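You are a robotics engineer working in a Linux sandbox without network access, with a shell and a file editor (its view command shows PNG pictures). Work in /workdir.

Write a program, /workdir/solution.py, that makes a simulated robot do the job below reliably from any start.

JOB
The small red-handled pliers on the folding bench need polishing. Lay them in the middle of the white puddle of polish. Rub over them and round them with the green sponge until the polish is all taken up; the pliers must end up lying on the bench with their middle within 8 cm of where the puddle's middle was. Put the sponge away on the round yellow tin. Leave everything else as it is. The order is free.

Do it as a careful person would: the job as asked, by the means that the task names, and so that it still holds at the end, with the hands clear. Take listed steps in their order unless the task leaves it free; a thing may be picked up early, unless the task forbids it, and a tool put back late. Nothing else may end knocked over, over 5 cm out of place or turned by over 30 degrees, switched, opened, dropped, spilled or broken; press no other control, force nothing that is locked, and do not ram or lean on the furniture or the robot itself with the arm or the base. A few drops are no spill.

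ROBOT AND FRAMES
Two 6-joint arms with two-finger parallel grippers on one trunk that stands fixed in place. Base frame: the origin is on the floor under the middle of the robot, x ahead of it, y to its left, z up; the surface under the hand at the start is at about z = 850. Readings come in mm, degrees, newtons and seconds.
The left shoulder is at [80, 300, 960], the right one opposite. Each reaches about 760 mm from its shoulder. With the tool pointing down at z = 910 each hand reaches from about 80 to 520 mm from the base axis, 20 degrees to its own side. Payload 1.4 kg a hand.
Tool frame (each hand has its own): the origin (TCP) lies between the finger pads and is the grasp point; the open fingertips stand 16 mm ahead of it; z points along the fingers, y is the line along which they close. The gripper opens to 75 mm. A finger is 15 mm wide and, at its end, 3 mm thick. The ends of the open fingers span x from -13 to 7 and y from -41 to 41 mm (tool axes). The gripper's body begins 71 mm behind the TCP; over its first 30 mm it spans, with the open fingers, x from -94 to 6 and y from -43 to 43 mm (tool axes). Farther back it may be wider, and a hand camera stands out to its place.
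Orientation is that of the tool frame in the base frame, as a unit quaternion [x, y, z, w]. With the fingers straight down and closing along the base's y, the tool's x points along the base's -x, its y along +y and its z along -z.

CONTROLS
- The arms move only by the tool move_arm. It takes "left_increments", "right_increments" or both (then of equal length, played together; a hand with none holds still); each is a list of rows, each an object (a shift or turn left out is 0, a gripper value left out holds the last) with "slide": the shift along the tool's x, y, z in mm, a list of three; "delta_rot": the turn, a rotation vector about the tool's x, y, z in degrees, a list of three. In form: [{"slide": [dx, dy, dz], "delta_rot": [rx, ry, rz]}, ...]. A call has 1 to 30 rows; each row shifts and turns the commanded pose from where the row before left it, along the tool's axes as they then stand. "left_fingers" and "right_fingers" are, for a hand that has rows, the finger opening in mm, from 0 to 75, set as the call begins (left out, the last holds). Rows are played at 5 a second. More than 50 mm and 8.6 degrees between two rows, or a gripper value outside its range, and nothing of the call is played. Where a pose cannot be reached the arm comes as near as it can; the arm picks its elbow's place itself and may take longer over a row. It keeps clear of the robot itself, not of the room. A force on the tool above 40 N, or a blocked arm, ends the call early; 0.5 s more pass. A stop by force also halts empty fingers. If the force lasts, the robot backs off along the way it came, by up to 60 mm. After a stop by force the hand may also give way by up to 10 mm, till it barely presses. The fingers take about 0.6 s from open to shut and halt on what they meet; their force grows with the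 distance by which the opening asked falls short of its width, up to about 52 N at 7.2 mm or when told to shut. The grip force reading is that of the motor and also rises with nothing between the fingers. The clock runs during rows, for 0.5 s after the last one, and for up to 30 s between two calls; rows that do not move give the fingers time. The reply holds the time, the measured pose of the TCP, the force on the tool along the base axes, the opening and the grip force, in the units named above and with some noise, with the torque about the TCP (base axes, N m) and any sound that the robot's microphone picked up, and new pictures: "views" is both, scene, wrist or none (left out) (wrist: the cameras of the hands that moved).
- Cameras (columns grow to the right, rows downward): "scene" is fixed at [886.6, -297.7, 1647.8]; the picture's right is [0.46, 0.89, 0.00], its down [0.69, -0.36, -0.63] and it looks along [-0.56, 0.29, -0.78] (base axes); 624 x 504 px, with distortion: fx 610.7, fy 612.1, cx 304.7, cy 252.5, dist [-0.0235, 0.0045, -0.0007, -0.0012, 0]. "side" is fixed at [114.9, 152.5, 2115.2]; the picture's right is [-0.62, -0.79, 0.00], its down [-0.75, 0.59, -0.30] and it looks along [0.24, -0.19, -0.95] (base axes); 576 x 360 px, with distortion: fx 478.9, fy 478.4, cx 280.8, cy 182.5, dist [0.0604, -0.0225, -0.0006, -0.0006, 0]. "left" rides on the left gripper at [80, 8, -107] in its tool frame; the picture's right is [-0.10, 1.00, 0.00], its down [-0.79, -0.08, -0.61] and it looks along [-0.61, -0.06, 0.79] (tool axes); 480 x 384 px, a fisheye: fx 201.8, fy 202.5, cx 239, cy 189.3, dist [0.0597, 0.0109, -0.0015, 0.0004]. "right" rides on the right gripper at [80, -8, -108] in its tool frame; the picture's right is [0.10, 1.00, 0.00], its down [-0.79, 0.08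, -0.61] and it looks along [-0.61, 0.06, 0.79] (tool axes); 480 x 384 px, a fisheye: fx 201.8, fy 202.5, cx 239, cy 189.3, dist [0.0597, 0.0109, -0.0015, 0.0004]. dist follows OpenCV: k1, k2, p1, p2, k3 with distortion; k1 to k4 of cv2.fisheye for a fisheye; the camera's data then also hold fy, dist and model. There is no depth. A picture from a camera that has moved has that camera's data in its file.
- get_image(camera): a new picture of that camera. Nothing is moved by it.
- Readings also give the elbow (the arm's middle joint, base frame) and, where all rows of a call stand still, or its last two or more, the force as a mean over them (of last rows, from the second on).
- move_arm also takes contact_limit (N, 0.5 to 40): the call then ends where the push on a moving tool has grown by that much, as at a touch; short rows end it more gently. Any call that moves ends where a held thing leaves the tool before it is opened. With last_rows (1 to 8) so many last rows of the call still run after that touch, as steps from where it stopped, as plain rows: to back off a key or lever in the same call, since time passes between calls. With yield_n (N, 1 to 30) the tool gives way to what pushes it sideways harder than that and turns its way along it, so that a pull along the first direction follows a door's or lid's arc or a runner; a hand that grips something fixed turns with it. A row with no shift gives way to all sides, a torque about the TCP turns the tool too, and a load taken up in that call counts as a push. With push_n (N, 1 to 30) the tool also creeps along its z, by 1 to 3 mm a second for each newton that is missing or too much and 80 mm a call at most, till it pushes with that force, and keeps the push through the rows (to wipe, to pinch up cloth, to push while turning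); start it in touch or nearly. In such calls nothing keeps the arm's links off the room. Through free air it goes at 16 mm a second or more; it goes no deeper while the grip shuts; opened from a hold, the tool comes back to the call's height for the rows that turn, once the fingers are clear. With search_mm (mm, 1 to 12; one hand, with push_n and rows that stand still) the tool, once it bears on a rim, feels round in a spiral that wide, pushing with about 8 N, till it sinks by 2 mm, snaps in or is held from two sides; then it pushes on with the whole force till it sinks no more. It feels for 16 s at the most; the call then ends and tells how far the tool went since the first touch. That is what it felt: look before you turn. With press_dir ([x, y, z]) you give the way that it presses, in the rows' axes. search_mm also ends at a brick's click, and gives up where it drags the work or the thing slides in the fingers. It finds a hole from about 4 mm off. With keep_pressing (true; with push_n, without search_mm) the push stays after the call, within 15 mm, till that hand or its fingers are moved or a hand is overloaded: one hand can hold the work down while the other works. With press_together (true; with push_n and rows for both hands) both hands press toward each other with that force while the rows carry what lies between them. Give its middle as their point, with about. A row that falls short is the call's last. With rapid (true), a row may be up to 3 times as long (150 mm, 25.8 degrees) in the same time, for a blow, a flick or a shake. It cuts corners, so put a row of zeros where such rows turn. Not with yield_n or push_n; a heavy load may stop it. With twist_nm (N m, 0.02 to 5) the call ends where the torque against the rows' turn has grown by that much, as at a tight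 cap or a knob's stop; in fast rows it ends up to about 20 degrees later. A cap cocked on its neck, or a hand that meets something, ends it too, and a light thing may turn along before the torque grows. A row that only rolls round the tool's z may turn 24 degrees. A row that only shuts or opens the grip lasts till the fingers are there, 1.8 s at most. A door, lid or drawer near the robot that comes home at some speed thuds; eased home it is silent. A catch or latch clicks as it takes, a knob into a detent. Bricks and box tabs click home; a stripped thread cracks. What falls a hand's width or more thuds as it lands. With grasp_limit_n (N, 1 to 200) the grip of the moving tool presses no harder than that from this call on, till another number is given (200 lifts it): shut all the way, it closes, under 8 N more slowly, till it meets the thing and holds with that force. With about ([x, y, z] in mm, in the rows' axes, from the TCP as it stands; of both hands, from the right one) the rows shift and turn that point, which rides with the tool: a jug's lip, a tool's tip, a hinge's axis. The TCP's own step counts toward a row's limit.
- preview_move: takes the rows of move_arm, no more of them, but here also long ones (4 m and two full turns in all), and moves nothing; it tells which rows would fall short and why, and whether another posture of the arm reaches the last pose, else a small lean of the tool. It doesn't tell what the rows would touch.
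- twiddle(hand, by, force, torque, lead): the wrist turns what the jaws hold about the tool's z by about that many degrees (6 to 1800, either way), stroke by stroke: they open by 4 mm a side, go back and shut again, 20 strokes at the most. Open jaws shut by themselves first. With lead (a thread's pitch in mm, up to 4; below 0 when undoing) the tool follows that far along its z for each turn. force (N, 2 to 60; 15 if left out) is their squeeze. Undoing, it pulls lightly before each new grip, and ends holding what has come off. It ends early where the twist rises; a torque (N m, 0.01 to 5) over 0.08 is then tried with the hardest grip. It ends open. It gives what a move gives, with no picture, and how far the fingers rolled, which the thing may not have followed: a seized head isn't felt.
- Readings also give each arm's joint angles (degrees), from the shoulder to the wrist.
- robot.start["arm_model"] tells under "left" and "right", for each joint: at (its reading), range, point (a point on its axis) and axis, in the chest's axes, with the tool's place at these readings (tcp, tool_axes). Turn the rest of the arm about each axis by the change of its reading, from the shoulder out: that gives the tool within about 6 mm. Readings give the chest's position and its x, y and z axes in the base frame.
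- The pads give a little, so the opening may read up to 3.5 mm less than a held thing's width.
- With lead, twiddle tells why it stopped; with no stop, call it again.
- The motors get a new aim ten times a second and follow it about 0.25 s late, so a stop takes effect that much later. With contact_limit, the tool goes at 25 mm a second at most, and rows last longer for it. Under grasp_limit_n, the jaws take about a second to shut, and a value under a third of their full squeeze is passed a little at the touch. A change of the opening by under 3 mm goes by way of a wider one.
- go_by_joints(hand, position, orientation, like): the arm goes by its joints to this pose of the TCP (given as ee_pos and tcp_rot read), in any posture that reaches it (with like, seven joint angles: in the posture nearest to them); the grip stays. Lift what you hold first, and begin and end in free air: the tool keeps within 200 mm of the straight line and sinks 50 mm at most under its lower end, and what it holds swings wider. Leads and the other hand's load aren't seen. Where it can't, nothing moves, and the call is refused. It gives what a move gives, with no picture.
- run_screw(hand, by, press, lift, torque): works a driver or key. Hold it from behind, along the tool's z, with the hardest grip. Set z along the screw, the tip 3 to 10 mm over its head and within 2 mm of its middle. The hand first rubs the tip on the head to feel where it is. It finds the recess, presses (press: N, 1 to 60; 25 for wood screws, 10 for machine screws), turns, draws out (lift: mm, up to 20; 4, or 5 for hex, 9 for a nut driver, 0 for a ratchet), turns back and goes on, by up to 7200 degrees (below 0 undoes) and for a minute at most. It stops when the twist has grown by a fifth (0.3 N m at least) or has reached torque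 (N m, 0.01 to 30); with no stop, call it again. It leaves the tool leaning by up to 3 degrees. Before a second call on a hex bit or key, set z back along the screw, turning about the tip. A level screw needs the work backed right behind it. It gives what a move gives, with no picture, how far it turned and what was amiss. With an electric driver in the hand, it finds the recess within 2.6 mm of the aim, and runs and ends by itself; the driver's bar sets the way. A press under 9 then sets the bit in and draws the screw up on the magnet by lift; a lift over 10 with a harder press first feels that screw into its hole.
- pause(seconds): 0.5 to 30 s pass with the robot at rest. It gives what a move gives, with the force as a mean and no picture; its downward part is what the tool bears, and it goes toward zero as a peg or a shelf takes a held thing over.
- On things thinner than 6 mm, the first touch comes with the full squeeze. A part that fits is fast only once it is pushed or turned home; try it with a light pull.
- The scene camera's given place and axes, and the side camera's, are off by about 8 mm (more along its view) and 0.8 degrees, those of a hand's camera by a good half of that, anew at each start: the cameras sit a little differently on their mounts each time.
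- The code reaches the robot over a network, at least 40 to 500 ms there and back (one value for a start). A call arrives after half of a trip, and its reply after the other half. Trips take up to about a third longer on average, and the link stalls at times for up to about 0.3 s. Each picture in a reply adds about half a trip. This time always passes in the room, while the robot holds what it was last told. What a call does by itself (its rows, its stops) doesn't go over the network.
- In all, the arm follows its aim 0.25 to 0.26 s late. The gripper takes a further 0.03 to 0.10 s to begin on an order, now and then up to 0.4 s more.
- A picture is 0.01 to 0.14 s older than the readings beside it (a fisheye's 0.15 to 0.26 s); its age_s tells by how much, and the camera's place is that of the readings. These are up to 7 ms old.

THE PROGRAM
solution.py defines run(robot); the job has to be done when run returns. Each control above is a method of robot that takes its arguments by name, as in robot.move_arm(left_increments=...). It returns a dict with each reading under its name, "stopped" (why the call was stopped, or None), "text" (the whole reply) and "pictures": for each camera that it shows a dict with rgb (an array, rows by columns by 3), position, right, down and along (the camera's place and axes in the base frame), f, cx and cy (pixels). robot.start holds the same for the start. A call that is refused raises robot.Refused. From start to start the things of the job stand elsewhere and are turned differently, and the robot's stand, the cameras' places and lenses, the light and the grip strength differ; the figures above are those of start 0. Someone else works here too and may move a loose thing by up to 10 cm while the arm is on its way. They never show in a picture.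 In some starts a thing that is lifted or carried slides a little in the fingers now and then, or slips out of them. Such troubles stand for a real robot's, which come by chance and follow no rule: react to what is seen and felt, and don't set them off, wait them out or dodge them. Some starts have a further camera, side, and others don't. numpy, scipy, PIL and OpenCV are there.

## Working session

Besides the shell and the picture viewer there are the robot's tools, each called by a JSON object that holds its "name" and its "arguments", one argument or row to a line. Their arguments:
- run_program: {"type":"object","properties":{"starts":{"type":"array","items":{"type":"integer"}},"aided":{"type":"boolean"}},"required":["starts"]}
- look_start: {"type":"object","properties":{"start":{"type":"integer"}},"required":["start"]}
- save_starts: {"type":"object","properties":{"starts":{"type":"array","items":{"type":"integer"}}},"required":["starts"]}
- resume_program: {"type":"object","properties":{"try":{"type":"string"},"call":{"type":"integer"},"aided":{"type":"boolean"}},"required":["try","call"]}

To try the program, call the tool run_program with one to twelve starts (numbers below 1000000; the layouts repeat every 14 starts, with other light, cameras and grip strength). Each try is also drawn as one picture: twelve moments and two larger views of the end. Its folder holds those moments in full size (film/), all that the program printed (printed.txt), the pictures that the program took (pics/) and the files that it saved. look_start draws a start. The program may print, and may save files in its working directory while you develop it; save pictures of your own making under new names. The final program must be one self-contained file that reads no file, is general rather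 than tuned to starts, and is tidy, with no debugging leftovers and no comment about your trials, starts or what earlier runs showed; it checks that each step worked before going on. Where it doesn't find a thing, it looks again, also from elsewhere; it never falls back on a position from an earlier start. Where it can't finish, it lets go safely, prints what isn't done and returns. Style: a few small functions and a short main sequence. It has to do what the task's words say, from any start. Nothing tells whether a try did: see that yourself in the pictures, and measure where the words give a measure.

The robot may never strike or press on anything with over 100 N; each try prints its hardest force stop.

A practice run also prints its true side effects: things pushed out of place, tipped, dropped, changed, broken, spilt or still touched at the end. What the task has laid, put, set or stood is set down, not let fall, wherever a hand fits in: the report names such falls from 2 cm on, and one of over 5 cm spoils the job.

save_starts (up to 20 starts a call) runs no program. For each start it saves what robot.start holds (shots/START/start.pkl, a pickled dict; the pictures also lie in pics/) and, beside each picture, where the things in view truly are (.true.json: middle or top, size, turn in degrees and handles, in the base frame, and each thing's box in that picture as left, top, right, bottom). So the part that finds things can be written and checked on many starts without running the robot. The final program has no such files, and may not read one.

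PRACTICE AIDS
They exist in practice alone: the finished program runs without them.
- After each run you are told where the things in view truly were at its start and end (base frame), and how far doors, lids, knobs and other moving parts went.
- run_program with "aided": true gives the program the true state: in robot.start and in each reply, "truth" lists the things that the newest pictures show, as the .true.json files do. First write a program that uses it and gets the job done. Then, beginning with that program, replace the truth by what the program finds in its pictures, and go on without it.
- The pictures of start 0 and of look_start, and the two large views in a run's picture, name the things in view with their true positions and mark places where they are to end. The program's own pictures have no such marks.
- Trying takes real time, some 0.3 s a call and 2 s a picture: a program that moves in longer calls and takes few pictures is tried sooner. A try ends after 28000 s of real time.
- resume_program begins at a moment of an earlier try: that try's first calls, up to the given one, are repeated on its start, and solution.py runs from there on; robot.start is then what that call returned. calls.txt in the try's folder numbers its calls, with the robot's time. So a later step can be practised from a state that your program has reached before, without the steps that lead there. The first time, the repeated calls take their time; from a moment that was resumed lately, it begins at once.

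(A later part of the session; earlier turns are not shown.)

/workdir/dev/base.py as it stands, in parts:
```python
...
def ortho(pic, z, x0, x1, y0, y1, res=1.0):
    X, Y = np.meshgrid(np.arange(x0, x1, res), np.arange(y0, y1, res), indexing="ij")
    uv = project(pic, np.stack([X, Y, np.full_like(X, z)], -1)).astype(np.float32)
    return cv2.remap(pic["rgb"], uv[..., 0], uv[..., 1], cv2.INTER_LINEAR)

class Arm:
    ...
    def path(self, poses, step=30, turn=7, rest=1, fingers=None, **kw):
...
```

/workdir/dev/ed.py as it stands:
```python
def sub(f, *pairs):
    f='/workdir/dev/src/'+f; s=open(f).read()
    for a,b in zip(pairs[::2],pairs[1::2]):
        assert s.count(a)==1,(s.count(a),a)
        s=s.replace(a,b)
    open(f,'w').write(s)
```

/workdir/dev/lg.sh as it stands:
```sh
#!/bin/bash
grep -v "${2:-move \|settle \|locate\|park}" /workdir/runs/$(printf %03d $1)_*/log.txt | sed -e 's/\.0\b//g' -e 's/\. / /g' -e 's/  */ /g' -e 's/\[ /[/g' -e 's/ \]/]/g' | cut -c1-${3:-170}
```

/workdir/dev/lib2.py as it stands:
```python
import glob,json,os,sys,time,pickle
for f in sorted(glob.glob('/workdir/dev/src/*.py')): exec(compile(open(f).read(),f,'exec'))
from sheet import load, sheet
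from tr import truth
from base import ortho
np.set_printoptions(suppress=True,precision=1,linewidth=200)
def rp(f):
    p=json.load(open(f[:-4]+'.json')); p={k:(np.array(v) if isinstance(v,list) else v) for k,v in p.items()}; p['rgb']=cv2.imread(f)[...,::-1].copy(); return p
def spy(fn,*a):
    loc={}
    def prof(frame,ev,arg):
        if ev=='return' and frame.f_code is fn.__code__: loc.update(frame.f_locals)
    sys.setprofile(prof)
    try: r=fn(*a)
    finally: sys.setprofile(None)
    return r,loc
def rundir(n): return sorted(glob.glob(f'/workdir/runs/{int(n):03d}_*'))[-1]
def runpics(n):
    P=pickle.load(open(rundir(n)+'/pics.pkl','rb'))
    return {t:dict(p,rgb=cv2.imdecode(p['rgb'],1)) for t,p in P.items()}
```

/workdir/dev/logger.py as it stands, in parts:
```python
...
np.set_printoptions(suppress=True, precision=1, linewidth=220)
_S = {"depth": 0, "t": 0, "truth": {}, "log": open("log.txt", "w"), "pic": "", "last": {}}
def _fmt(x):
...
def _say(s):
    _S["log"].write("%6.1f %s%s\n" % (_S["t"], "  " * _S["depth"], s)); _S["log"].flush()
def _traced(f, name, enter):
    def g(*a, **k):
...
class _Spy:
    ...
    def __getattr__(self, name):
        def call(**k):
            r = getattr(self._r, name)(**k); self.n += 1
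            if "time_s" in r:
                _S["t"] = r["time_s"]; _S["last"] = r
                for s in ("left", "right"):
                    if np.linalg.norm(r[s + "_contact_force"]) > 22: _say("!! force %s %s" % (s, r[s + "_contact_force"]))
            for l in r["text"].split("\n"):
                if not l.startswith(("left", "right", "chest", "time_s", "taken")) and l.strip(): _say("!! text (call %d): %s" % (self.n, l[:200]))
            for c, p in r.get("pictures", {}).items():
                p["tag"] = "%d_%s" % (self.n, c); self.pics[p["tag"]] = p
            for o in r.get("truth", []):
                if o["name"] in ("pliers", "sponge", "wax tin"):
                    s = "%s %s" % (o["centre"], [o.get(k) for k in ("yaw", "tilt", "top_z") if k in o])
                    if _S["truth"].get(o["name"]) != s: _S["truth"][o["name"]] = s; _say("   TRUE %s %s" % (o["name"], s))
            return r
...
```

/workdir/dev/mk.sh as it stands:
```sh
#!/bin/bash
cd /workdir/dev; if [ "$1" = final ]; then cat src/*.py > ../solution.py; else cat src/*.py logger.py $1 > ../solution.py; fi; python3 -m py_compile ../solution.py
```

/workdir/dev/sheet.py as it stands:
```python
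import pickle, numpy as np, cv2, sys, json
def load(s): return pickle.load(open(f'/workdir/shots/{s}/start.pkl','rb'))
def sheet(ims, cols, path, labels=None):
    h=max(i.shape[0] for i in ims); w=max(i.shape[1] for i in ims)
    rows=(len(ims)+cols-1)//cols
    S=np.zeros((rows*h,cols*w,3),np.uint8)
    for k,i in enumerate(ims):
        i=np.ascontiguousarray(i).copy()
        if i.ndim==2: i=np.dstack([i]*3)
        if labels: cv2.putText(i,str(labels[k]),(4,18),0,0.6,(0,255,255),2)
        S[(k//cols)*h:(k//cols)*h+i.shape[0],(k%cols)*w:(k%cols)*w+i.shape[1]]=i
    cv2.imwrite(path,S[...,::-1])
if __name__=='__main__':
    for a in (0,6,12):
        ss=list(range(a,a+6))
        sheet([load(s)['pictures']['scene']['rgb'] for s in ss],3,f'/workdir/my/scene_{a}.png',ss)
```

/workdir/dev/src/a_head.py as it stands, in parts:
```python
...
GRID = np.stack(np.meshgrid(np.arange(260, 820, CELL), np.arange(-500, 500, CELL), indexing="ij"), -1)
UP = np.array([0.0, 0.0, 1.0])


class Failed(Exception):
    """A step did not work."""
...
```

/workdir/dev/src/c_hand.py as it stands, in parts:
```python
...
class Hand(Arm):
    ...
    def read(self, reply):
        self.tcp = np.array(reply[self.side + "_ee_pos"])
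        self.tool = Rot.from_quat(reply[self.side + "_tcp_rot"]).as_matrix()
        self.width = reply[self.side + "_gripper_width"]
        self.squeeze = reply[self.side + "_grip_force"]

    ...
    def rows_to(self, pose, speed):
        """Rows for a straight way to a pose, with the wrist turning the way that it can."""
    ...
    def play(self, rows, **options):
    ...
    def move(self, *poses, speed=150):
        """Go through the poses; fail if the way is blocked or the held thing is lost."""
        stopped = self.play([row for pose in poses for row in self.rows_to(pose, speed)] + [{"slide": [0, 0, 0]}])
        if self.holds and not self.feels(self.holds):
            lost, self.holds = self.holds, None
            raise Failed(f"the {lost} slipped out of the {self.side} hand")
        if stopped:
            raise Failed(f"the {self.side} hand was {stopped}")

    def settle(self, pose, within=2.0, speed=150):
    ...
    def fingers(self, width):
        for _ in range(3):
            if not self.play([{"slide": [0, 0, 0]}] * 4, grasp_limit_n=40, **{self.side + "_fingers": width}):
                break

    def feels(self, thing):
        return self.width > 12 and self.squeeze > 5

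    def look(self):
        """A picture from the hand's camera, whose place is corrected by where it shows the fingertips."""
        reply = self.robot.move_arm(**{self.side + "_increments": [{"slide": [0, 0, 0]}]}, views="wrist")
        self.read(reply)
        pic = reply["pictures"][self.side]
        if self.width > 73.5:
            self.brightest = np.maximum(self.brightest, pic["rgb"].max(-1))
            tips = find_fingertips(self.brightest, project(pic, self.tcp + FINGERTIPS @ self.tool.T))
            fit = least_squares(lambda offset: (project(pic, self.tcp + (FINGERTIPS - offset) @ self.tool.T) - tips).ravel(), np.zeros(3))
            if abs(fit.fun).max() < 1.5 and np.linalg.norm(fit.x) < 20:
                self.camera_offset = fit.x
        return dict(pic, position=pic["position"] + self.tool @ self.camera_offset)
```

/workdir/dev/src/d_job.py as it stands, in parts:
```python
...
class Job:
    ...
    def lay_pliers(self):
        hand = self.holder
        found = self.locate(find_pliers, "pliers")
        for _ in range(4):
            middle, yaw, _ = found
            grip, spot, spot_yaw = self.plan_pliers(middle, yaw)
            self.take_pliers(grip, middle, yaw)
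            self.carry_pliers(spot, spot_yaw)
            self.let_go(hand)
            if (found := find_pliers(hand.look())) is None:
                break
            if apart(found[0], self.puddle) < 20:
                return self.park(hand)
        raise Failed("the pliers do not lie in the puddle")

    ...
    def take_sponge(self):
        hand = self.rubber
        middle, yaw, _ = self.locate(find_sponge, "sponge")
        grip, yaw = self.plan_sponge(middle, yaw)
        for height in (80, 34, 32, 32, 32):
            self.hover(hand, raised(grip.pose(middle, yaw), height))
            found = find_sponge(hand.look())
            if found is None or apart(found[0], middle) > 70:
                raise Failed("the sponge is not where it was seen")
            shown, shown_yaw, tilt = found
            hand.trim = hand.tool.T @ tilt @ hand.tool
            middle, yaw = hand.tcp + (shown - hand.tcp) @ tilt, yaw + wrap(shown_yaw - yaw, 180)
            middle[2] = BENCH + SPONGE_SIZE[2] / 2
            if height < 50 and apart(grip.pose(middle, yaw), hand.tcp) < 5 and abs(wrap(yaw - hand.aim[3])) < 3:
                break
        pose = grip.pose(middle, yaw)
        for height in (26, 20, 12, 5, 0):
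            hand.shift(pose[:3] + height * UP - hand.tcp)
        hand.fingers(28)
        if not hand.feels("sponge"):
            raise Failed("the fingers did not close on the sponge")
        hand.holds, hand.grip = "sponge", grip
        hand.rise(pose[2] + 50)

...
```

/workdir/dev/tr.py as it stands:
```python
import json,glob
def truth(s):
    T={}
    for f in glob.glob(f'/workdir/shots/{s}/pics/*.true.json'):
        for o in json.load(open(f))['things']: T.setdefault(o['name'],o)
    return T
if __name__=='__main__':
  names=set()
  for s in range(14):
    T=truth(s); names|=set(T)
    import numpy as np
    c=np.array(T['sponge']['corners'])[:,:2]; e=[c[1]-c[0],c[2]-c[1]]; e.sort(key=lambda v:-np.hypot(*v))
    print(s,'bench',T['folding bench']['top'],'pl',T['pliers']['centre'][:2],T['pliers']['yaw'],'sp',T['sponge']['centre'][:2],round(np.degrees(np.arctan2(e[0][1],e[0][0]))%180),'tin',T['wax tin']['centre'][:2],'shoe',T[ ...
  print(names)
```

```bash
cd /workdir/dev; ./lg.sh 8 "zzzz" 210; cat ../runs/008_start3/printed.txt | tail -20; tail -8 ../runs/008_start3/calls.txt | cut -c1-300; nproc; uptime
```

```text
 0 survey 
 0 park right
 2.3 TRUE pliers [428, -176, 858] [-18, 1]
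 2.3 TRUE sponge [433, 175, 866] [882]
 2.3 TRUE wax tin [613, 130, 859] [59, 0]
 2.3 move right -> None | aim [394.7 -299.9 965 0.5 -0.6 -0.3] lag [-0.6 0.1 -6.8] w 75.1 sq 0.1 F [0.1, 0, -1.6]
 4.1 move right -> None | aim [280.2 -299.8 985 0 10 0] lag [2.8 -0.1 0.2] w 75.1 sq 0 F [3.1, -0.4, 2.2]
 4.1 park left
 6.4 move left -> None | aim [397.7 299.2 965 -0.6 0.2 0.5] lag [-1.1 -0.1 -5.4] w 75.1 sq 0 F [-1.4, -0.7, -4.3]
 8.2 move left -> None | aim [280.2 300.2 985 0 10 0] lag [1.5 0 -0.1] w 75.1 sq 0.1 F [3.7, 0.2, 1.9]
 8.2 locate pliers
 8.2 find_pliers <5_scene> -> ([440.9 -172.7 858],-17,0)
 8.2 locate -> ([440.9 -172.7 858],-17,0)
 8.2 locate sponge
 8.2 find_sponge <6_scene> -> ([446 168 865.8],110.7,rot[-3.6 -0.4 -0])
 8.2 locate -> ([446 168 865.8],110.7,rot[-3.6 -0.4 -0])
 8.2 locate tin
 8.2 find_tin <7_scene> -> [627.3 122.7 868]
 8.2 locate -> [627.3 122.7 868]
 8.2 locate puddle
 8.2 find_puddle <8_scene> -> [530.7 -65.6 850]
 8.2 locate -> [530.7 -65.6 850]
 14.8 move right -> None | aim [530.7 -65.6 965 26.5 28 0] lag [-0.2 -2.4 2.5] w 75.1 sq 0.1 F [-11.8, -6.8, -5]
 16.3 move right -> None | aim [530.7 -65.6 930 26.5 28 0] lag [0.1 -1.8 -0.7] w 75.1 sq 0.1 F [3.4, 2, 1]
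 16.3 settle right [530.7 -65.6 930 26.5 28 0] -> None | aim [530.7 -65.6 930 26.5 28 0] lag [0.1 -1.8 -0.7] w 75.1 sq 0.1 F [3.4, 2, 1]
 17.2 look right -> <13_right> | aim [530.7 -65.6 930 26.5 28 0] lag [0.1 -1.8 -0.7] w 75.1 sq 0.1 F [4, 1.2, 0.7] cam [0.6 -2 3]
 17.2 find_puddle <13_right> -> [512.4 -60.8 850]
 19.1 move right -> None | aim [512.4 -60.8 895 27.9 28 0] lag [1 -2.9 -7.1] w 75.1 sq 0.1 F [6.2, 2.5, 0.9]
 20.2 move right -> None | aim [511.6 -58.5 900.7 27.9 28 0] lag [-0.8 -3 -11] w 75.1 sq 0.1 F [1.7, 0.6, -1.6]
 21.3 move right -> None | aim [512.8 -58 904.9 27.9 28 0] lag [-0.4 -2.4 -9.4] w 75.1 sq 0 F [-0.2, -1.1, -1.6]
 21.3 settle right [512.4 -60.8 895 27.9 28 0] -> None | aim [512.8 -58 904.9 27.9 28 0] lag [-0.4 -2.4 -9.4] w 75.1 sq 0 F [-0.2, -1.1, -1.6]
 22.3 look right -> <17_right> | aim [512.8 -58 904.9 27.9 28 0] lag [-0.4 -2.3 -9.3] w 75.1 sq 0 F [0, -0.4, -2.7] cam [0.9 -2.1 2.8]
 22.3 find_puddle <17_right> -> [511.8 -63.3 850]
 22.3 lay_pliers 
 22.3 locate pliers
 22.3 find_pliers <18_scene> -> ([440.9 -172.4 858],-17.2,0.2)
 22.3 locate -> ([440.9 -172.4 858],-17.2,0.2)
 22.3 plan_pliers [440.9 -172.4 858] -17.2
 22.3 plan_pliers -> ((10,7,0,30,0),[511.8 -63.3 858],51.2)
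 22.3 take_pliers (10,7,0,30,0) [440.9 -172.4 858] -17.2
 25.5 move right -> None | aim [512.4 -60.3 965 27.9 28 0] lag [-0.2 -0.4 -7.6] w 75.1 sq 0.1 F [-1.2, -0.2, -2.8]
 28 move right -> None | aim [431.4 -169.5 965 -17.2 30 0] lag [2.4 3.9 -2.3] w 75.1 sq 0.1 F [4.1, 2.2, 1.5]
 29.4 move right -> None | aim [431.4 -169.5 935 -17.2 30 0] lag [-0.3 2.6 2.1] w 75.1 sq 0 F [-0.5, -0.9, 1.3]
 30.5 move right -> None | aim [431.6 -171.5 933.3 -17.2 30 0] lag [0.1 1.9 2.3] w 75.1 sq 0.1 F [2.7, 1.8, 2.1]
 30.5 settle right [431.4 -169.5 935 -17.2 30 0] -> None | aim [431.6 -171.5 933.3 -17.2 30 0] lag [0.1 1.9 2.3] w 75.1 sq 0.1 F [2.7, 1.8, 2.1]
 31.4 look right -> <23_right> | aim [431.6 -171.5 933.3 -17.2 30 0] lag [0.1 1.9 2.2] w 75.1 sq 0.1 F [1.7, 1.6, 2.1] cam [0.5 -2.8 3.1]
 31.4 find_pliers <23_right> -> ([427.1 -170.2 858],-21.4,0)
 33.1 move right -> None | aim [417.7 -166.6 905 -21.4 30 0] lag [0.8 0.6 2.9] w 75.1 sq 0.2 F [0.5, -0.6, 1.3]
 33.1 settle right [417.7 -166.6 905 -21.4 30 0] -> None | aim [417.7 -166.6 905 -21.4 30 0] lag [0.8 0.6 2.9] w 75.1 sq 0.2 F [0.5, -0.6, 1.3]
 34 look right -> <25_right> | aim [417.7 -166.6 905 -21.4 30 0] lag [0.8 0.6 2.8] w 75.1 sq 0 F [0.4, 0.4, 1.7] cam [0.5 -2.4 2.7]
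 34 find_pliers <25_right> -> ([425.2 -169.1 858],-21.3,0)
 35.6 move right -> None | aim [415.9 -165.4 890 -21.3 30 0] lag [1 0.6 4.4] w 75.1 sq 0 F [0.9, -0.7, 2.2]
 36.8 move right -> None | aim [415.1 -165.9 886.5 -21.3 30 0] lag [0.6 0.7 3.6] w 75.1 sq 0 F [1.1, 0, 1.9]
 36.8 settle right [415.9 -165.4 890 -21.3 30 0] -> None | aim [415.1 -165.9 886.5 -21.3 30 0] lag [0.6 0.7 3.6] w 75.1 sq 0 F [1.1, 0, 1.9]
 38.3 move right -> None | aim [415.3 -166.2 867.4 -21.3 30 0] lag [1.1 1 4.2] w 75.1 sq 0.1 F [0.6, 0.2, 1.9]
 39.5 move right -> None | aim [414.9 -166.4 860.8 -21.3 30 0] lag [0.8 0.6 3.6] w 75.1 sq 0 F [0.3, -0.4, 1.7]
 40.6 move right -> None | aim [414.9 -166.4 855.8 -21.3 30 0] lag [1.4 0.5 7] w 75.1 sq 0 F [-0.6, 0.6, 5.6]
 41.8 move right -> None | aim [414.9 -166.4 850.8 -21.3 30 0] lag [1.7 0.1 11.5] w 75.1 sq 0.1 F [0.1, 1.2, 7.8]
 41.8 touch_down right [415.9 -165.4 865] -> -2.7 | aim [414.9 -166.4 850.8 -21.3 30 0] lag [1.7 0.1 11.5] w 75.1 sq 0.1 F [0.1, 1.2, 7.8]
 43.9 TRUE pliers [428, -175, 858] [-18, 1]
 43.9 fingers right 0 -> None | aim [414.9 -166.4 850.8 -21.3 30 0] lag [2.6 -0 11.4] w 50.9 sq 40.4 F [-1.8, 0.9, 7.6]
 43.9 carry_pliers [511.8 -63.3 858] 51.2
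 45.6 TRUE pliers [420, -178, 879] [-18, 3]
 45.6 move right -> None | aim [417.5 -166.4 898.2 -21.3 30 0] lag [-8.2 -2.5 -12.7] w 50.9 sq 40.2 F [1.3, 0.9, -4.3]
 49.2 TRUE pliers [514, -62, 877] [54, 3]
 49.2 move right -> None | aim [505.5 -71.1 890.2 51.2 30 0] lag [-7 -3.5 -7.4] w 50.9 sq 40.4 F [-3.6, -0.9, -1]
 50.5 TRUE pliers [520, -59, 882] [54, 3]
 50.5 move right -> None | aim [511.1 -68.3 896.1 51.2 30 0] lag [-6.4 -3.2 -7.4] w 50.9 sq 40.5 F [-5.5, -2, -2.9]
 50.5 settle right [505.5 -71.1 890.2 51.2 30 0] -> None | aim [511.1 -68.3 896.1 51.2 30 0] lag [-6.4 -3.2 -7.4] w 50.9 sq 40.5 F [-5.5, -2, -2.9]
 52.1 TRUE pliers [522, -58, 867] [54, 3]
 52.1 move right -> None | aim [511.9 -67.9 875.6 51.2 30 0] lag [-5.8 -3.2 -2.8] w 50.9 sq 40.2 F [-0.3, 0.3, -0.9]
 53.4 TRUE pliers [524, -57, 859] [54, 3]
 53.4 move right -> None | aim [511.3 -67.9 865 51.2 30 0] lag [-3.1 -2 -0] w 50.9 sq 40.1 F [0.3, 0.2, 0.2]
 54.6 move right -> None | aim [511.3 -67.9 860 51.2 30 0] lag [-2.6 -1.4 4.7] w 50.9 sq 40.4 F [2.8, 1.2, 3.4]
 55.7 TRUE pliers [525, -57, 859] [55, 3]
 55.7 move right -> None | aim [511.3 -67.9 855 51.2 30 0] lag [-2.8 -0.9 9.4] w 50.9 sq 40.3 F [3.6, 1.2, 6]
 55.7 touch_down right [505.5 -71.1 862.2] -> 2.2 | aim [511.3 -67.9 855 51.2 30 0] lag [-2.8 -0.9 9.4] w 50.9 sq 40.3 F [3.6, 1.2, 6]
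 55.7 let_go right
 57.5 TRUE pliers [525, -57, 858] [54, 1]
 57.5 fingers right 75 -> None | aim [511.3 -67.9 855 51.2 30 0] lag [2.7 0.9 10.1] w 74.9 sq 0.1 F [1.9, 1.2, 2.8]
 59.8 move right -> None | aim [514 -67 930.1 51.2 30 0] lag [-1.5 -0.5 -11.2] w 74.9 sq 0 F [0.6, -0.8, -0.6]
 60.8 look right -> <42_right> | aim [514 -67 930.1 51.2 30 0] lag [-1.4 -0.5 -11.1] w 74.9 sq 0 F [0.7, -0.9, -2] cam [1.2 -1.7 2.5]
 60.8 find_pliers <42_right> -> ([513.4 -57.6 858],50.7,0)
 60.8 park right
 62.5 move right -> None | aim [512.6 -67.5 965 51.2 30 0] lag [-0.5 0 -11.4] w 74.9 sq 0.1 F [-0.2, 0.2, -2.3]
 65.7 move right -> None | aim [280.2 -299.8 985 0 10 0] lag [3.3 2 0] w 74.9 sq 0.1 F [2.6, 1.1, 0.7]
 65.7 polish 
 65.7 take_sponge 
 65.7 locate sponge
 65.7 find_sponge <45_scene> -> ([446.3 168.1 865.8],110.5,rot[-3.3 -0.3 -0])
 65.7 locate -> ([446.3 168.1 865.8],110.5,rot[-3.3 -0.3 -0])
 65.7 plan_sponge [446.3 168.1 865.8] 110.5
 65.7 plan_sponge -> ((6,5,0,35,0),290.5)
 69.7 move left -> None | aim [444.2 173.7 965 -69.5 35 0] lag [-0.8 0.7 0.8] w 75.1 sq 0.1 F [-3.3, 0, -2.4]
 70.9 move left -> None | aim [444.2 173.7 950.8 -69.5 35 0] lag [0 0.8 5.2] w 75.1 sq 0 F [0.6, -0.4, 1.6]
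 72 move left -> None | aim [444.2 173 946.7 -69.5 35 0] lag [0 1.2 3.9] w 75.1 sq 0.1 F [0.8, 0.3, 1.8]
 72 settle left [444.2 173.7 950.8 290.5 35 0] -> None | aim [444.2 173 946.7 -69.5 35 0] lag [0 1.2 3.9] w 75.1 sq 0.1 F [0.8, 0.3, 1.8]
 72.9 look left -> <49_left> | aim [444.2 173 946.7 -69.5 35 0] lag [-0.1 1.2 3.8] w 75.1 sq 0 F [0.4, -0.3, 2] cam [-2.9 6.5 6.6]
 72.9 find_sponge <49_left> -> ([427.4 166.2 865],111.8,rot[-4.3 2.1 0.1])
 74.7 move left -> None | aim [428.3 178.3 905 -68.2 35 0] lag [-1.3 -0.3 -1.1] w 75.1 sq 0 F [1, 0.6, 0.4]
 74.7 settle left [428.3 178.3 905 291.8 35 0] -> None | aim [428.3 178.3 905 -68.2 35 0] lag [-1.3 -0.3 -1.1] w 75.1 sq 0 F [1, 0.6, 0.4]
 75.7 look left -> <51_left> | aim [428.3 178.3 905 -68.2 35 0] lag [-1.3 -0.3 -1.1] w 75.1 sq 0 F [1.4, -1.5, 0.1] cam [-2.9 6.1 6.7]
 75.7 find_sponge <51_left> -> ([430.7 170.8 865.9],111.9,rot[-4 2.7 0.1])
 77.1 move left -> None | aim [431.5 179.3 898.1 -68.2 35 0] lag [-2.6 0.4 1.6] w 75.1 sq 0 F [-3.3, -0.5, 0.3]
 78.4 move left -> None | aim [432.9 178.6 889.4 -68.2 35 0] lag [0.9 -0.2 4.9] w 75.1 sq 0 F [0.4, -0.6, 1.8]
 79.7 move left -> None | aim [429.3 179.2 878.1 -68.2 35 0] lag [0.1 -0.5 3.9] w 75.1 sq 0 F [-0.9, 0.1, 1.2]
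 80.9 move left -> None | aim [430.1 179.5 872.1 -68.2 35 0] lag [0.4 -0.4 4.4] w 75.1 sq 0.1 F [0, 0.1, 2]
 82 move left -> None | aim [429.8 179.4 866.6 -68.2 35 0] lag [0.9 -0.7 4.8] w 75.1 sq 0 F [0.7, -0.4, 2.6]
 85.4 TRUE sponge [435, 174, 867] [883]
 85.4 fingers left 28 -> None | aim [429.8 179.4 866.6 -68.2 35 0] lag [1.8 -2.4 4.6] w 29 sq 14.9 F [3.3, 0.2, 2.4]
 88.5 !! text (call 58): stopped in row 6 (left hand): the held thing left the tool; the commanded pose is now the measured one
 88.5 TRUE sponge [434, 176, 908] [926]
 88.5 !! move: the left hand was stopped in row 6 (left hand): the held thing left the tool; the commanded pose is now the measured one
    try: r = f(*a, **k)
             ~^^^^^^^^^
  File "solution.py", line 640, in polish
    self.take_sponge()
    ~~~~~~~~~~~~~~~~^^
  File "solution.py", line 702, in g
    try: r = f(*a, **k)
             ~^^^^^^^^^
  File "solution.py", line 608, in take_sponge
    hand.rise(pose[2] + 50)
    ~~~~~~~~~^^^^^^^^^^^^^^
  File "solution.py", line 404, in rise
    self.move(np.r_[self.tcp[:2], z, self.aim[3:]], speed=60)
    ~~~~~~~~~^^^^^^^^^^^^^^^^^^^^^^^^^^^^^^^^^^^^^^^^^^^^^^^^
  File "solution.py", line 702, in g
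    try: r = f(*a, **k)
             ~^^^^^^^^^
  File "solution.py", line 389, in move
    raise Failed(f"the {self.side} hand was {stopped}")
<run_path>.Failed: the left hand was stopped in row 6 (left hand): the held thing left the tool; the commanded pose is now the measured one
51 75.7 s move_arm
52 77.1 s move_arm
53 78.4 s move_arm
54 79.7 s move_arm
55 80.9 s move_arm
56 82.0 s move_arm
57 85.4 s move_arm
58 88.5 s move_arm
2
 11:53:02 up 51 min,  0 users,  load average: 0.00, 0.06, 0.10
```

View /workdir/start0/pics/000_scene.png

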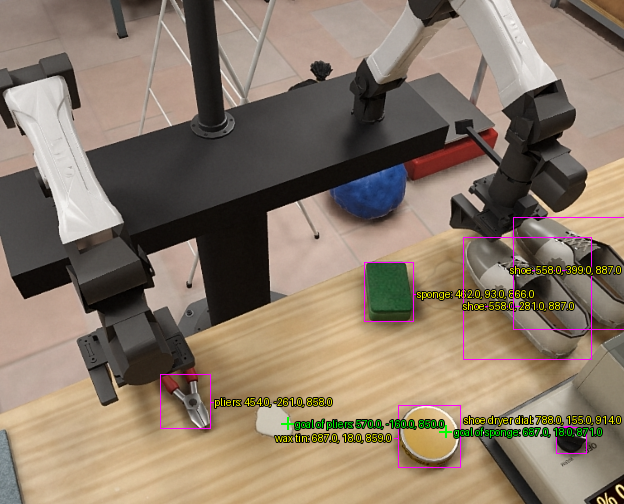

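```bash
cd /workdir/dev; cat > /tmp/e.py <<'EOF'
import sys; sys.path.insert(0,'/workdir/dev')
from ed import sub
sub('c_hand.py','''        stopped = self.play([row for pose in poses for row in self.rows_to(pose, speed)] + [{"slide": [0, 0, 0]}])
        if self.holds and not self.feels(self.holds):
            lost, self.holds = self.holds, None
            raise Failed(f"the {lost} slipped out of the {self.side} hand")
        if stopped:
            raise Failed(f"the {self.side} hand was {stopped}")
''','''        for _ in range(4):
            stopped = self.play([row for pose in poses for row in self.rows_to(pose, speed)] + [STILL])
            if self.holds and not self.feels():
                lost, self.holds = self.holds, None
                raise Failed(f"the {lost} slipped out of the {self.side} hand")
            if not stopped:
                return
            if "left the tool" not in stopped:
                break
        raise Failed(f"the {self.side} hand was {stopped}")
''','''[{"slide": [0, 0, 0]}] * 4''','[STILL] * 4','''{self.side + "_increments": [{"slide": [0, 0, 0]}]}''','{self.side + "_increments": [STILL]}',
'def feels(self, thing):','def feels(self):')
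sub('d_job.py','hand.feels("sponge")','hand.feels()')
sub('a_head.py','UP = np.array([0.0, 0.0, 1.0])\n','UP = np.array([0.0, 0.0, 1.0])\nSTILL = {"slide": [0, 0, 0]}\n')
EOF
python3 /tmp/e.py
python3 - <<'EOF'
s=open('/workdir/dev/logger.py').read()
s=s.replace('''_S["log"].write("%6.1f %s%s\\n" % (_S["t"], "  " * _S["depth"], s))''','''_S["log"].write("%d/%d/%d %s%s\\n" % (_S.get("n", 0), _S["t"], _time.time() - _S["t0"], "  " * _S["depth"], s))''')
s=s.replace('"depth": 0,','"depth": 0, "t0": _time.time(),')
s=s.replace('self.n += 1','self.n += 1; _S["n"] = self.n')
open('/workdir/dev/logger.py','w').write(s)
EOF
./mk.sh
```

```text
(no output)
```

{"name": "run_program", "arguments": {
  "starts": [3],
  "aided": true
}}

```text
start 3: the program ran to its end; ended at 310 s after 196 calls; force stops 0; side effects: none; picture: runs/009_start3/film.png
truly, at the start (base frame, mm): pliers middle [428.0, -176.0, 858.0], turned -18.0 degrees; folding bench top [688.0, -300.0, 850.0], turned -90.0 degrees; sponge middle [433.0, 175.0, 866.0]; wax tin middle [613.0, 130.0, 859.0], turned 59.0 degrees; shoe middle [508.0, 381.0, 887.0], turned -90.0 degrees; shoe middle [508.0, 499.0, 887.0], turned -90.0 degrees; shoe dryer dial middle [738.0, 255.0, 914.0], turned to 0.0 degrees (shut 0.0, open 90.0); ironing pad middle [578.0, -700.0, 854.0], turned -90.0 degrees; tea towel middle [578.0, -703.0, 859.0], its own corners [[429.0, -506.0, 859.0], [429.0, -868.0, 862.0], [709.0, -887.0, 860.0], [708.0, -526.0, 865.0]], 100% lying open
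truly, at the end (base frame, mm): pliers middle [541.0, -46.0, 858.0], turned 52.0 degrees; folding bench top [688.0, -300.0, 850.0], turned -90.0 degrees; sponge middle [617.0, 120.0, 884.0]; wax tin middle [612.0, 120.0, 859.0], turned 59.0 degrees; shoe middle [508.0, 381.0, 887.0], turned -90.0 degrees; shoe middle [508.0, 499.0, 887.0], turned -90.0 degrees
truly, parts that move: shoe dryer dial turns from 0 (shut) to 90 (open) degrees: 0 at the start, 0 to 0 on the way, 0 at the end; shoe dryer lid turns from 0 (shut) to 100 (open) degrees: -0 at the start, -0 to -0 on the way, -0 at the end
```

```bash
cd /workdir/dev; ./lg.sh 9 "move \|settle \|locate\|park\|look " 170 | sed -n '/polish/,$p'; python3 - <<'EOF'
from lib2 import *
P=runpics(9); print(list(P))
EOF
```

```text
44/65/201 polish 
44/65/201 take_sponge 
45/65/203 find_sponge <45_scene> -> ([446.1 168.1 865.8],110.2,rot[-3.4 -0.3 -0])
45/65/203 plan_sponge [446.1 168.1 865.8] 110.2
45/65/203 plan_sponge -> ((6,5,0,35,0),290.2)
49/72/215 find_sponge <49_left> -> ([427.1 165.9 865],111.6,rot[-3.8 2.1 0.1])
51/75/222 find_sponge <51_left> -> ([430.4 171.5 866.2],112,rot[-4 2.6 0.1])
57/84/245 TRUE sponge [434, 174, 867] [883]
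57/84/245 fingers left 28 -> None | aim [428.7 179.1 866.6 -68.4 35 0] lag [2 -0.3 4.4] w 29 sq 14.7 F [0.8, -0.3, 2.6]
58/86/253 TRUE sponge [432, 174, 905] [924]
59/88/261 TRUE sponge [405, 50, 910] [928]
59/88/261 steady_pliers 
60/88/263 find_pliers <60_scene> -> ([530.6 -58.7 858],55.7,0.1)
60/88/263 take_pliers (60,7,0,40,0) [530.6 -58.7 858] 55.7
62/93/279 TRUE sponge [405, 50, 910] [929]
64/95/289 find_pliers <64_right> -> ([509.9 -61.9 858],50.8,0)
66/98/299 TRUE sponge [405, 49, 910] [929]
67/99/304 find_pliers <67_right> -> ([505.9 -69.6 858],51,0)
73/107/333 touch_down right [468.2 -116.3 865] -> -3.1 | aim [465.5 -117.9 850.1 51 40 0] lag [2.2 1.7 11.8] w 74.9 sq 0 F [0.8, -1.7, 7.1]
74/110/342 TRUE pliers [523, -56, 858] [52, 1]
74/110/342 fingers right 0 -> None | aim [465.5 -117.9 850.1 51 40 0] lag [2.4 2.7 11.2] w 53.5 sq 38.1 F [-2.8, -1.8, 5.1]
74/110/342 inspect 
75/113/353 TRUE sponge [539, -72, 924] [943]
76/113/358 TRUE pliers [523, -55, 858] [52, 1]
77/116/368 TRUE sponge [408, 32, 906] [924]
79/116/373 rub ((25,0),(70,0),(25,0),(70,0),(25,0),(70,0),(45,0)) 16
80/120/383 TRUE sponge [524, -47, 906] [925]
81/121/387 TRUE sponge [525, -46, 902] [921]
82/122/393 TRUE sponge [528, -47, 891] [910]
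83/124/399 TRUE sponge [528, -47, 884] [902]
84/125/404 TRUE sponge [529, -47, 882] [899]
85/126/409 TRUE sponge [529, -48, 881] [898]
85/126/409 touch_down left [522.8 -40 887] -> -2.5 | aim [524.6 -38.8 869.6 -38.8 35 0] lag [2 -3.8 14.9] w 29.7 sq 13.9 F [2.2, -1.4, 4.1]
86/133/438 TRUE pliers [525, -55, 858] [52, 1]
86/133/438 TRUE sponge [544, -36, 880] [898]
87/134/446 TRUE sponge [544, -36, 879] [897]
88/136/453 TRUE sponge [545, -35, 912] [931]
88/136/453 rub ((20,-70),(55,-70),(20,-70),(55,-70))
89/138/459 TRUE sponge [469, -1, 895] [913]
90/139/463 TRUE sponge [469, -2, 897] [915]
91/141/468 TRUE sponge [473, -5, 888] [907]
92/143/474 TRUE sponge [472, -4, 872] [894]
93/144/478 TRUE sponge [472, -5, 871] [893]
94/145/483 TRUE sponge [473, -5, 870] [893]
95/146/487 TRUE sponge [473, -5, 869] [892]
96/147/492 touch_down left [465.1 -0 871] -> -3.6 | aim [465 0.1 844.7 -38.8 35 0] lag [4.4 -4.2 22.7] w 29.9 sq 14.6 F [-2.2, 1.6, 5.6]
97/151/506 TRUE pliers [526, -56, 858] [52, 1]
97/151/506 TRUE sponge [481, 2, 869] [893]
98/153/514 TRUE sponge [483, 8, 899] [918]
98/153/514 rub ((20,70),(55,70),(20,70),(55,70))
99/155/521 TRUE sponge [548, -69, 908] [927]
100/156/525 TRUE sponge [548, -69, 905] [925]
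101/158/532 TRUE sponge [559, -76, 880] [898]
102/159/537 TRUE sponge [567, -79, 877] [895]
103/161/543 TRUE sponge [570, -79, 875] [894]
104/162/549 TRUE sponge [573, -79, 872] [894]
105/163/555 TRUE sponge [576, -80, 871] [892]
105/163/555 touch_down left [553.4 -72.1 871] -> 2 | aim [554.1 -72.8 839.3 -38.8 35 0] lag [14.5 -4.9 33.7] w 29.7 sq 13.9 F [-0.3, 0.9, 4.2]
106/168/575 TRUE sponge [589, -63, 870] [888]
107/170/582 TRUE pliers [526, -55, 858] [52, 1]
107/170/582 TRUE sponge [562, -45, 895] [913]
107/170/582 inspect 
108/171/588 TRUE sponge [537, -73, 907] [926]
110/175/602 TRUE sponge [406, 32, 905] [924]
112/175/607 carry_pliers [529 -131.1 850] 51.2
113/178/613 TRUE pliers [511, -63, 862] [52, 5]
113/178/613 TRUE sponge [407, 32, 905] [924]
114/179/619 TRUE pliers [536, -124, 866] [51, 4]
115/181/623 TRUE pliers [546, -122, 875] [51, 4]
115/181/623 TRUE sponge [406, 32, 905] [924]
117/183/632 TRUE pliers [550, -122, 861] [51, 4]
118/185/636 TRUE pliers [552, -120, 858] [51, 2]
118/185/636 TRUE sponge [406, 33, 905] [924]
119/186/641 TRUE pliers [553, -120, 858] [51, 1]
121/188/648 TRUE pliers [553, -119, 858] [51, 1]
121/188/648 touch_down right [491.4 -177.8 861.3] -> 1.1 | aim [498.8 -171.7 853.2 51.2 40 0] lag [-1.8 -4.4 9.2] w 53.5 sq 38.3 F [-1.9, -1.7, 5.5]
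121/188/648 inspect 
122/191/657 TRUE pliers [554, -119, 858] [51, 1]
122/191/657 TRUE sponge [538, -72, 924] [943]
124/195/672 TRUE sponge [405, 32, 905] [924]
126/195/677 rub ((0,-8))
127/198/686 TRUE sponge [504, -57, 905] [924]
128/199/690 TRUE sponge [506, -58, 902] [921]
129/201/696 TRUE sponge [507, -59, 877] [896]
130/202/701 TRUE sponge [508, -60, 871] [893]
131/203/705 TRUE sponge [508, -60, 870] [892]
131/203/705 touch_down left [500.9 -54.5 871] -> 2.8 | aim [503 -55 857.6 -38.8 35 0] lag [0.3 -1.8 16.2] w 29.5 sq 13.8 F [-0.3, 0.7, 4.2]
132/204/709 TRUE sponge [508, -60, 869] [892]
133/206/717 TRUE sponge [506, -58, 899] [918]
133/206/717 inspect 
134/208/723 TRUE sponge [534, -76, 923] [942]
136/212/736 TRUE sponge [407, 33, 905] [924]
138/212/740 rub ((0,-8),(-25,-8),(25,-8),(25,-35),(-25,-35),(-25,-8),(0,-8))
139/215/749 TRUE sponge [504, -56, 905] [924]
140/216/753 TRUE sponge [507, -58, 902] [921]
141/217/759 TRUE sponge [508, -60, 876] [896]
142/219/763 TRUE sponge [508, -60, 871] [893]
143/220/768 TRUE sponge [509, -60, 870] [893]
143/220/768 touch_down left [500.9 -54.5 871] -> 2 | aim [501.7 -56.2 858.5 -38.8 35 0] lag [2.1 -0.5 14.5] w 29.5 sq 13.9 F [0.5, -0.9, 4.5]
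144/226/785 TRUE sponge [496, -64, 867] [883]
145/228/791 TRUE sponge [495, -62, 895] [913]
145/228/791 inspect 
146/230/794 TRUE sponge [534, -74, 920] [939]
147/231/797 TRUE sponge [535, -74, 920] [939]
148/234/802 TRUE sponge [407, 33, 905] [923]
150/234/805 rub ((0,-8),(-25,-8),(25,-8),(25,-35),(-25,-35),(-25,-8),(0,-8))
151/237/810 TRUE pliers [555, -119, 858] [52, 1]
151/237/810 TRUE sponge [504, -55, 904] [924]
152/238/812 TRUE sponge [507, -58, 902] [922]
153/240/816 TRUE sponge [508, -59, 877] [896]
154/241/819 TRUE sponge [508, -60, 871] [893]
155/242/822 TRUE sponge [509, -60, 870] [893]
156/243/825 TRUE sponge [509, -60, 870] [892]
156/243/825 touch_down left [500.9 -54.5 871] -> 0.2 | aim [501.8 -56.7 853.3 -38.8 35 0] lag [2.5 -0.3 17.9] w 29.7 sq 14.2 F [-0.5, 1.2, 4.4]
157/249/841 TRUE pliers [555, -119, 858] [51, 1]
157/249/841 TRUE sponge [498, -63, 867] [883]
158/252/846 TRUE sponge [496, -61, 894] [912]
158/252/846 inspect 
159/253/850 TRUE pliers [555, -119, 858] [52, 1]
159/253/850 TRUE sponge [535, -74, 920] [939]
161/257/860 TRUE pliers [555, -118, 858] [52, 1]
161/257/860 TRUE sponge [407, 34, 903] [922]
163/257/864 carry_pliers [511.8 -63.3 850] 51.2
164/259/868 TRUE pliers [539, -121, 864] [52, 4]
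165/261/872 TRUE pliers [519, -56, 861] [52, 4]
166/263/875 TRUE pliers [527, -53, 875] [52, 3]
166/263/875 TRUE sponge [407, 35, 903] [922]
167/264/877 TRUE pliers [529, -52, 881] [52, 3]
168/265/881 TRUE pliers [530, -50, 864] [52, 3]
169/267/884 TRUE pliers [534, -49, 858] [52, 1]
170/268/886 TRUE pliers [536, -48, 858] [52, 1]
171/269/889 TRUE pliers [540, -46, 858] [52, 1]
172/270/891 TRUE pliers [541, -46, 858] [52, 1]
173/271/893 touch_down right [474.1 -110 861.3] -> 0.5 | aim [483.3 -104.2 849.3 51.2 40 0] lag [1.9 -1.5 12.5] w 53.5 sq 37.9 F [-0.3, -2.1, 6.4]
173/271/893 let_go right
174/273/897 fingers right 75 -> None | aim [483.3 -104.2 849.3 51.2 40 0] lag [6.9 -4.4 13.9] w 74.9 sq 0.2 F [-1.5, -1.7, 5.9]
177/280/911 put_sponge_away 
178/280/913 find_tin <178_scene> -> [627.3 122.7 868]
179/284/920 TRUE sponge [624, 118, 927] [947]
180/285/922 TRUE sponge [625, 119, 925] [944]
181/286/925 find_tin <181_left> -> [611 129 868.]
182/288/928 TRUE sponge [605, 127, 909] [928]
183/289/930 TRUE sponge [611, 125, 930] [949]
184/290/932 TRUE sponge [610, 126, 927] [946]
185/291/935 find_tin <185_left> -> None
186/294/940 TRUE sponge [610, 126, 894] [913]
187/295/942 TRUE sponge [611, 126, 887] [906]
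188/296/945 TRUE sponge [611, 126, 886] [905]
189/297/948 TRUE sponge [612, 126, 885] [903]
190/298/950 TRUE sponge [614, 125, 885] [902]
191/300/953 TRUE sponge [615, 125, 885] [901]
191/300/953 touch_down left [605.3 130.8 889] -> -3.5 | aim [607.2 129.4 870 -17.3 35 0] lag [4.7 -0.1 15.5] w 29.7 sq 14 F [3.1, -1.5, 4.3]
191/300/953 let_go left
192/301/957 TRUE sponge [617, 120, 884] [900]
192/301/957 TRUE wax tin [612, 120, 859] [59, 0]
192/301/957 fingers left 75 -> None | aim [607.2 129.4 870 -17.3 35 0] lag [6.8 -0.4 15.4] w 75.1 sq 0.1 F [3.7, -0.5, 3.8]
194/305/963 find_sponge <194_left> -> None
['5_scene', '6_scene', '7_scene', '8_scene', '9_scene', '10_side', '13_right', '17_right', '18_scene', '23_right', '25_right', '42_right', '45_scene', '49_left', '51_left', '60_scene', '64_right', '67_right', '76_left', '78_scene', '79_side', '109_left', '111_scene', '112_side', '123_left', '125_scene', '126_side', '135_left', '137_scene', '138_side', '147_left', '149_scene', '150_side', '160_left', '162_scene', '163_side', '178_scene', '181_left', '185_left', '194_left']
```

View /workdir/runs/009_start3/film.png

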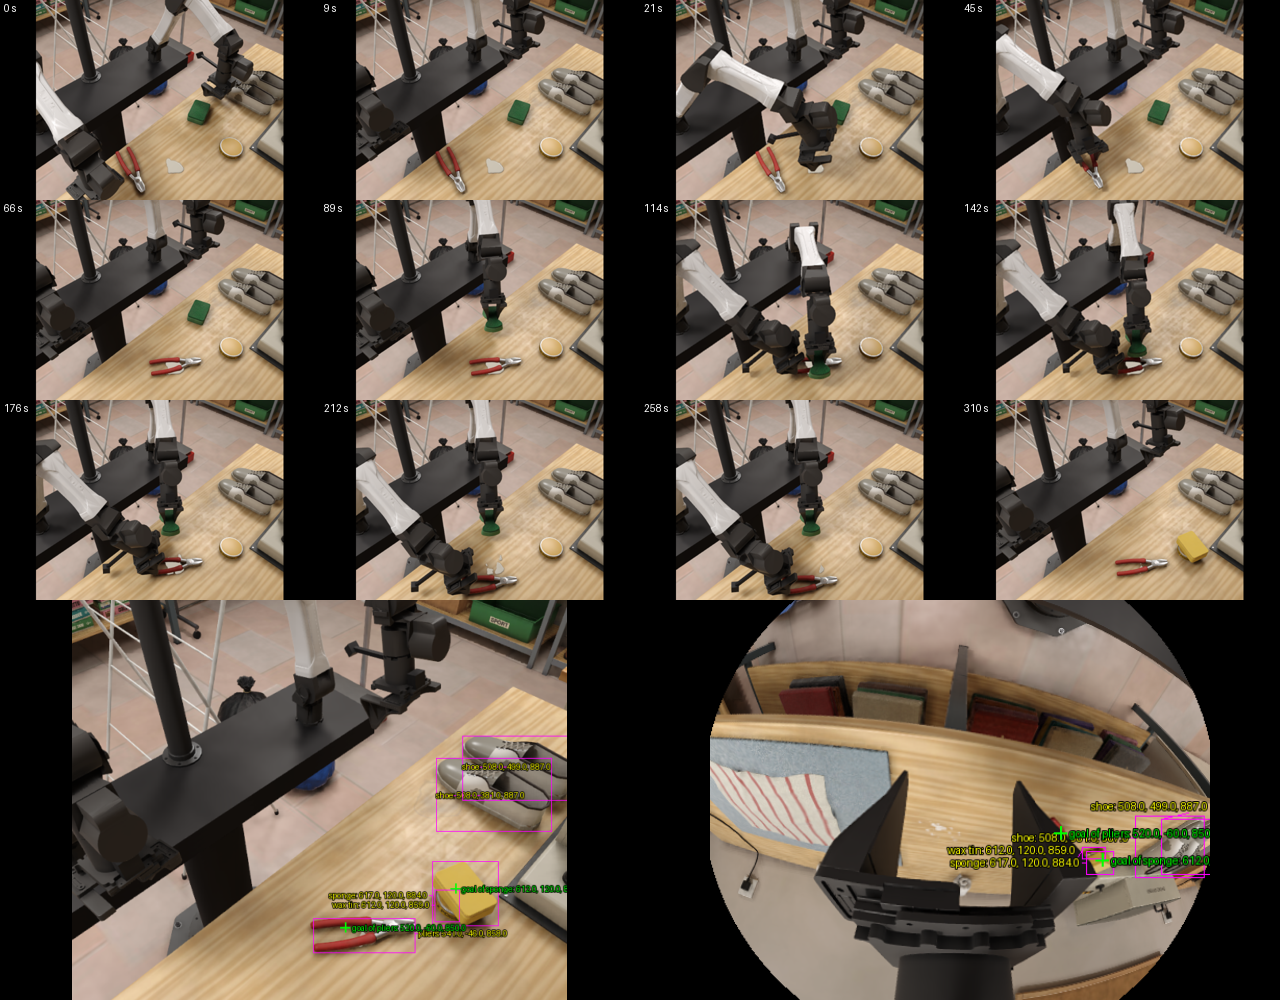

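```bash
cd /workdir/dev; python3 - <<'EOF'
from lib2 import *
P=runpics(9)
tags=['76_left','109_left','123_left','135_left','147_left','160_left','181_left','185_left','194_left']
sheet([P[t]['rgb'] for t in tags],3,'/workdir/my/a.png',tags)
tags=['8_scene','78_scene','111_scene','125_scene','137_scene','149_scene','162_scene','178_scene']
sheet([ortho(P[t],850,420,660,-180,60,0.7) for t in tags],4,'/workdir/my/b.png',tags)
EOF
```

```text
(no output)
```

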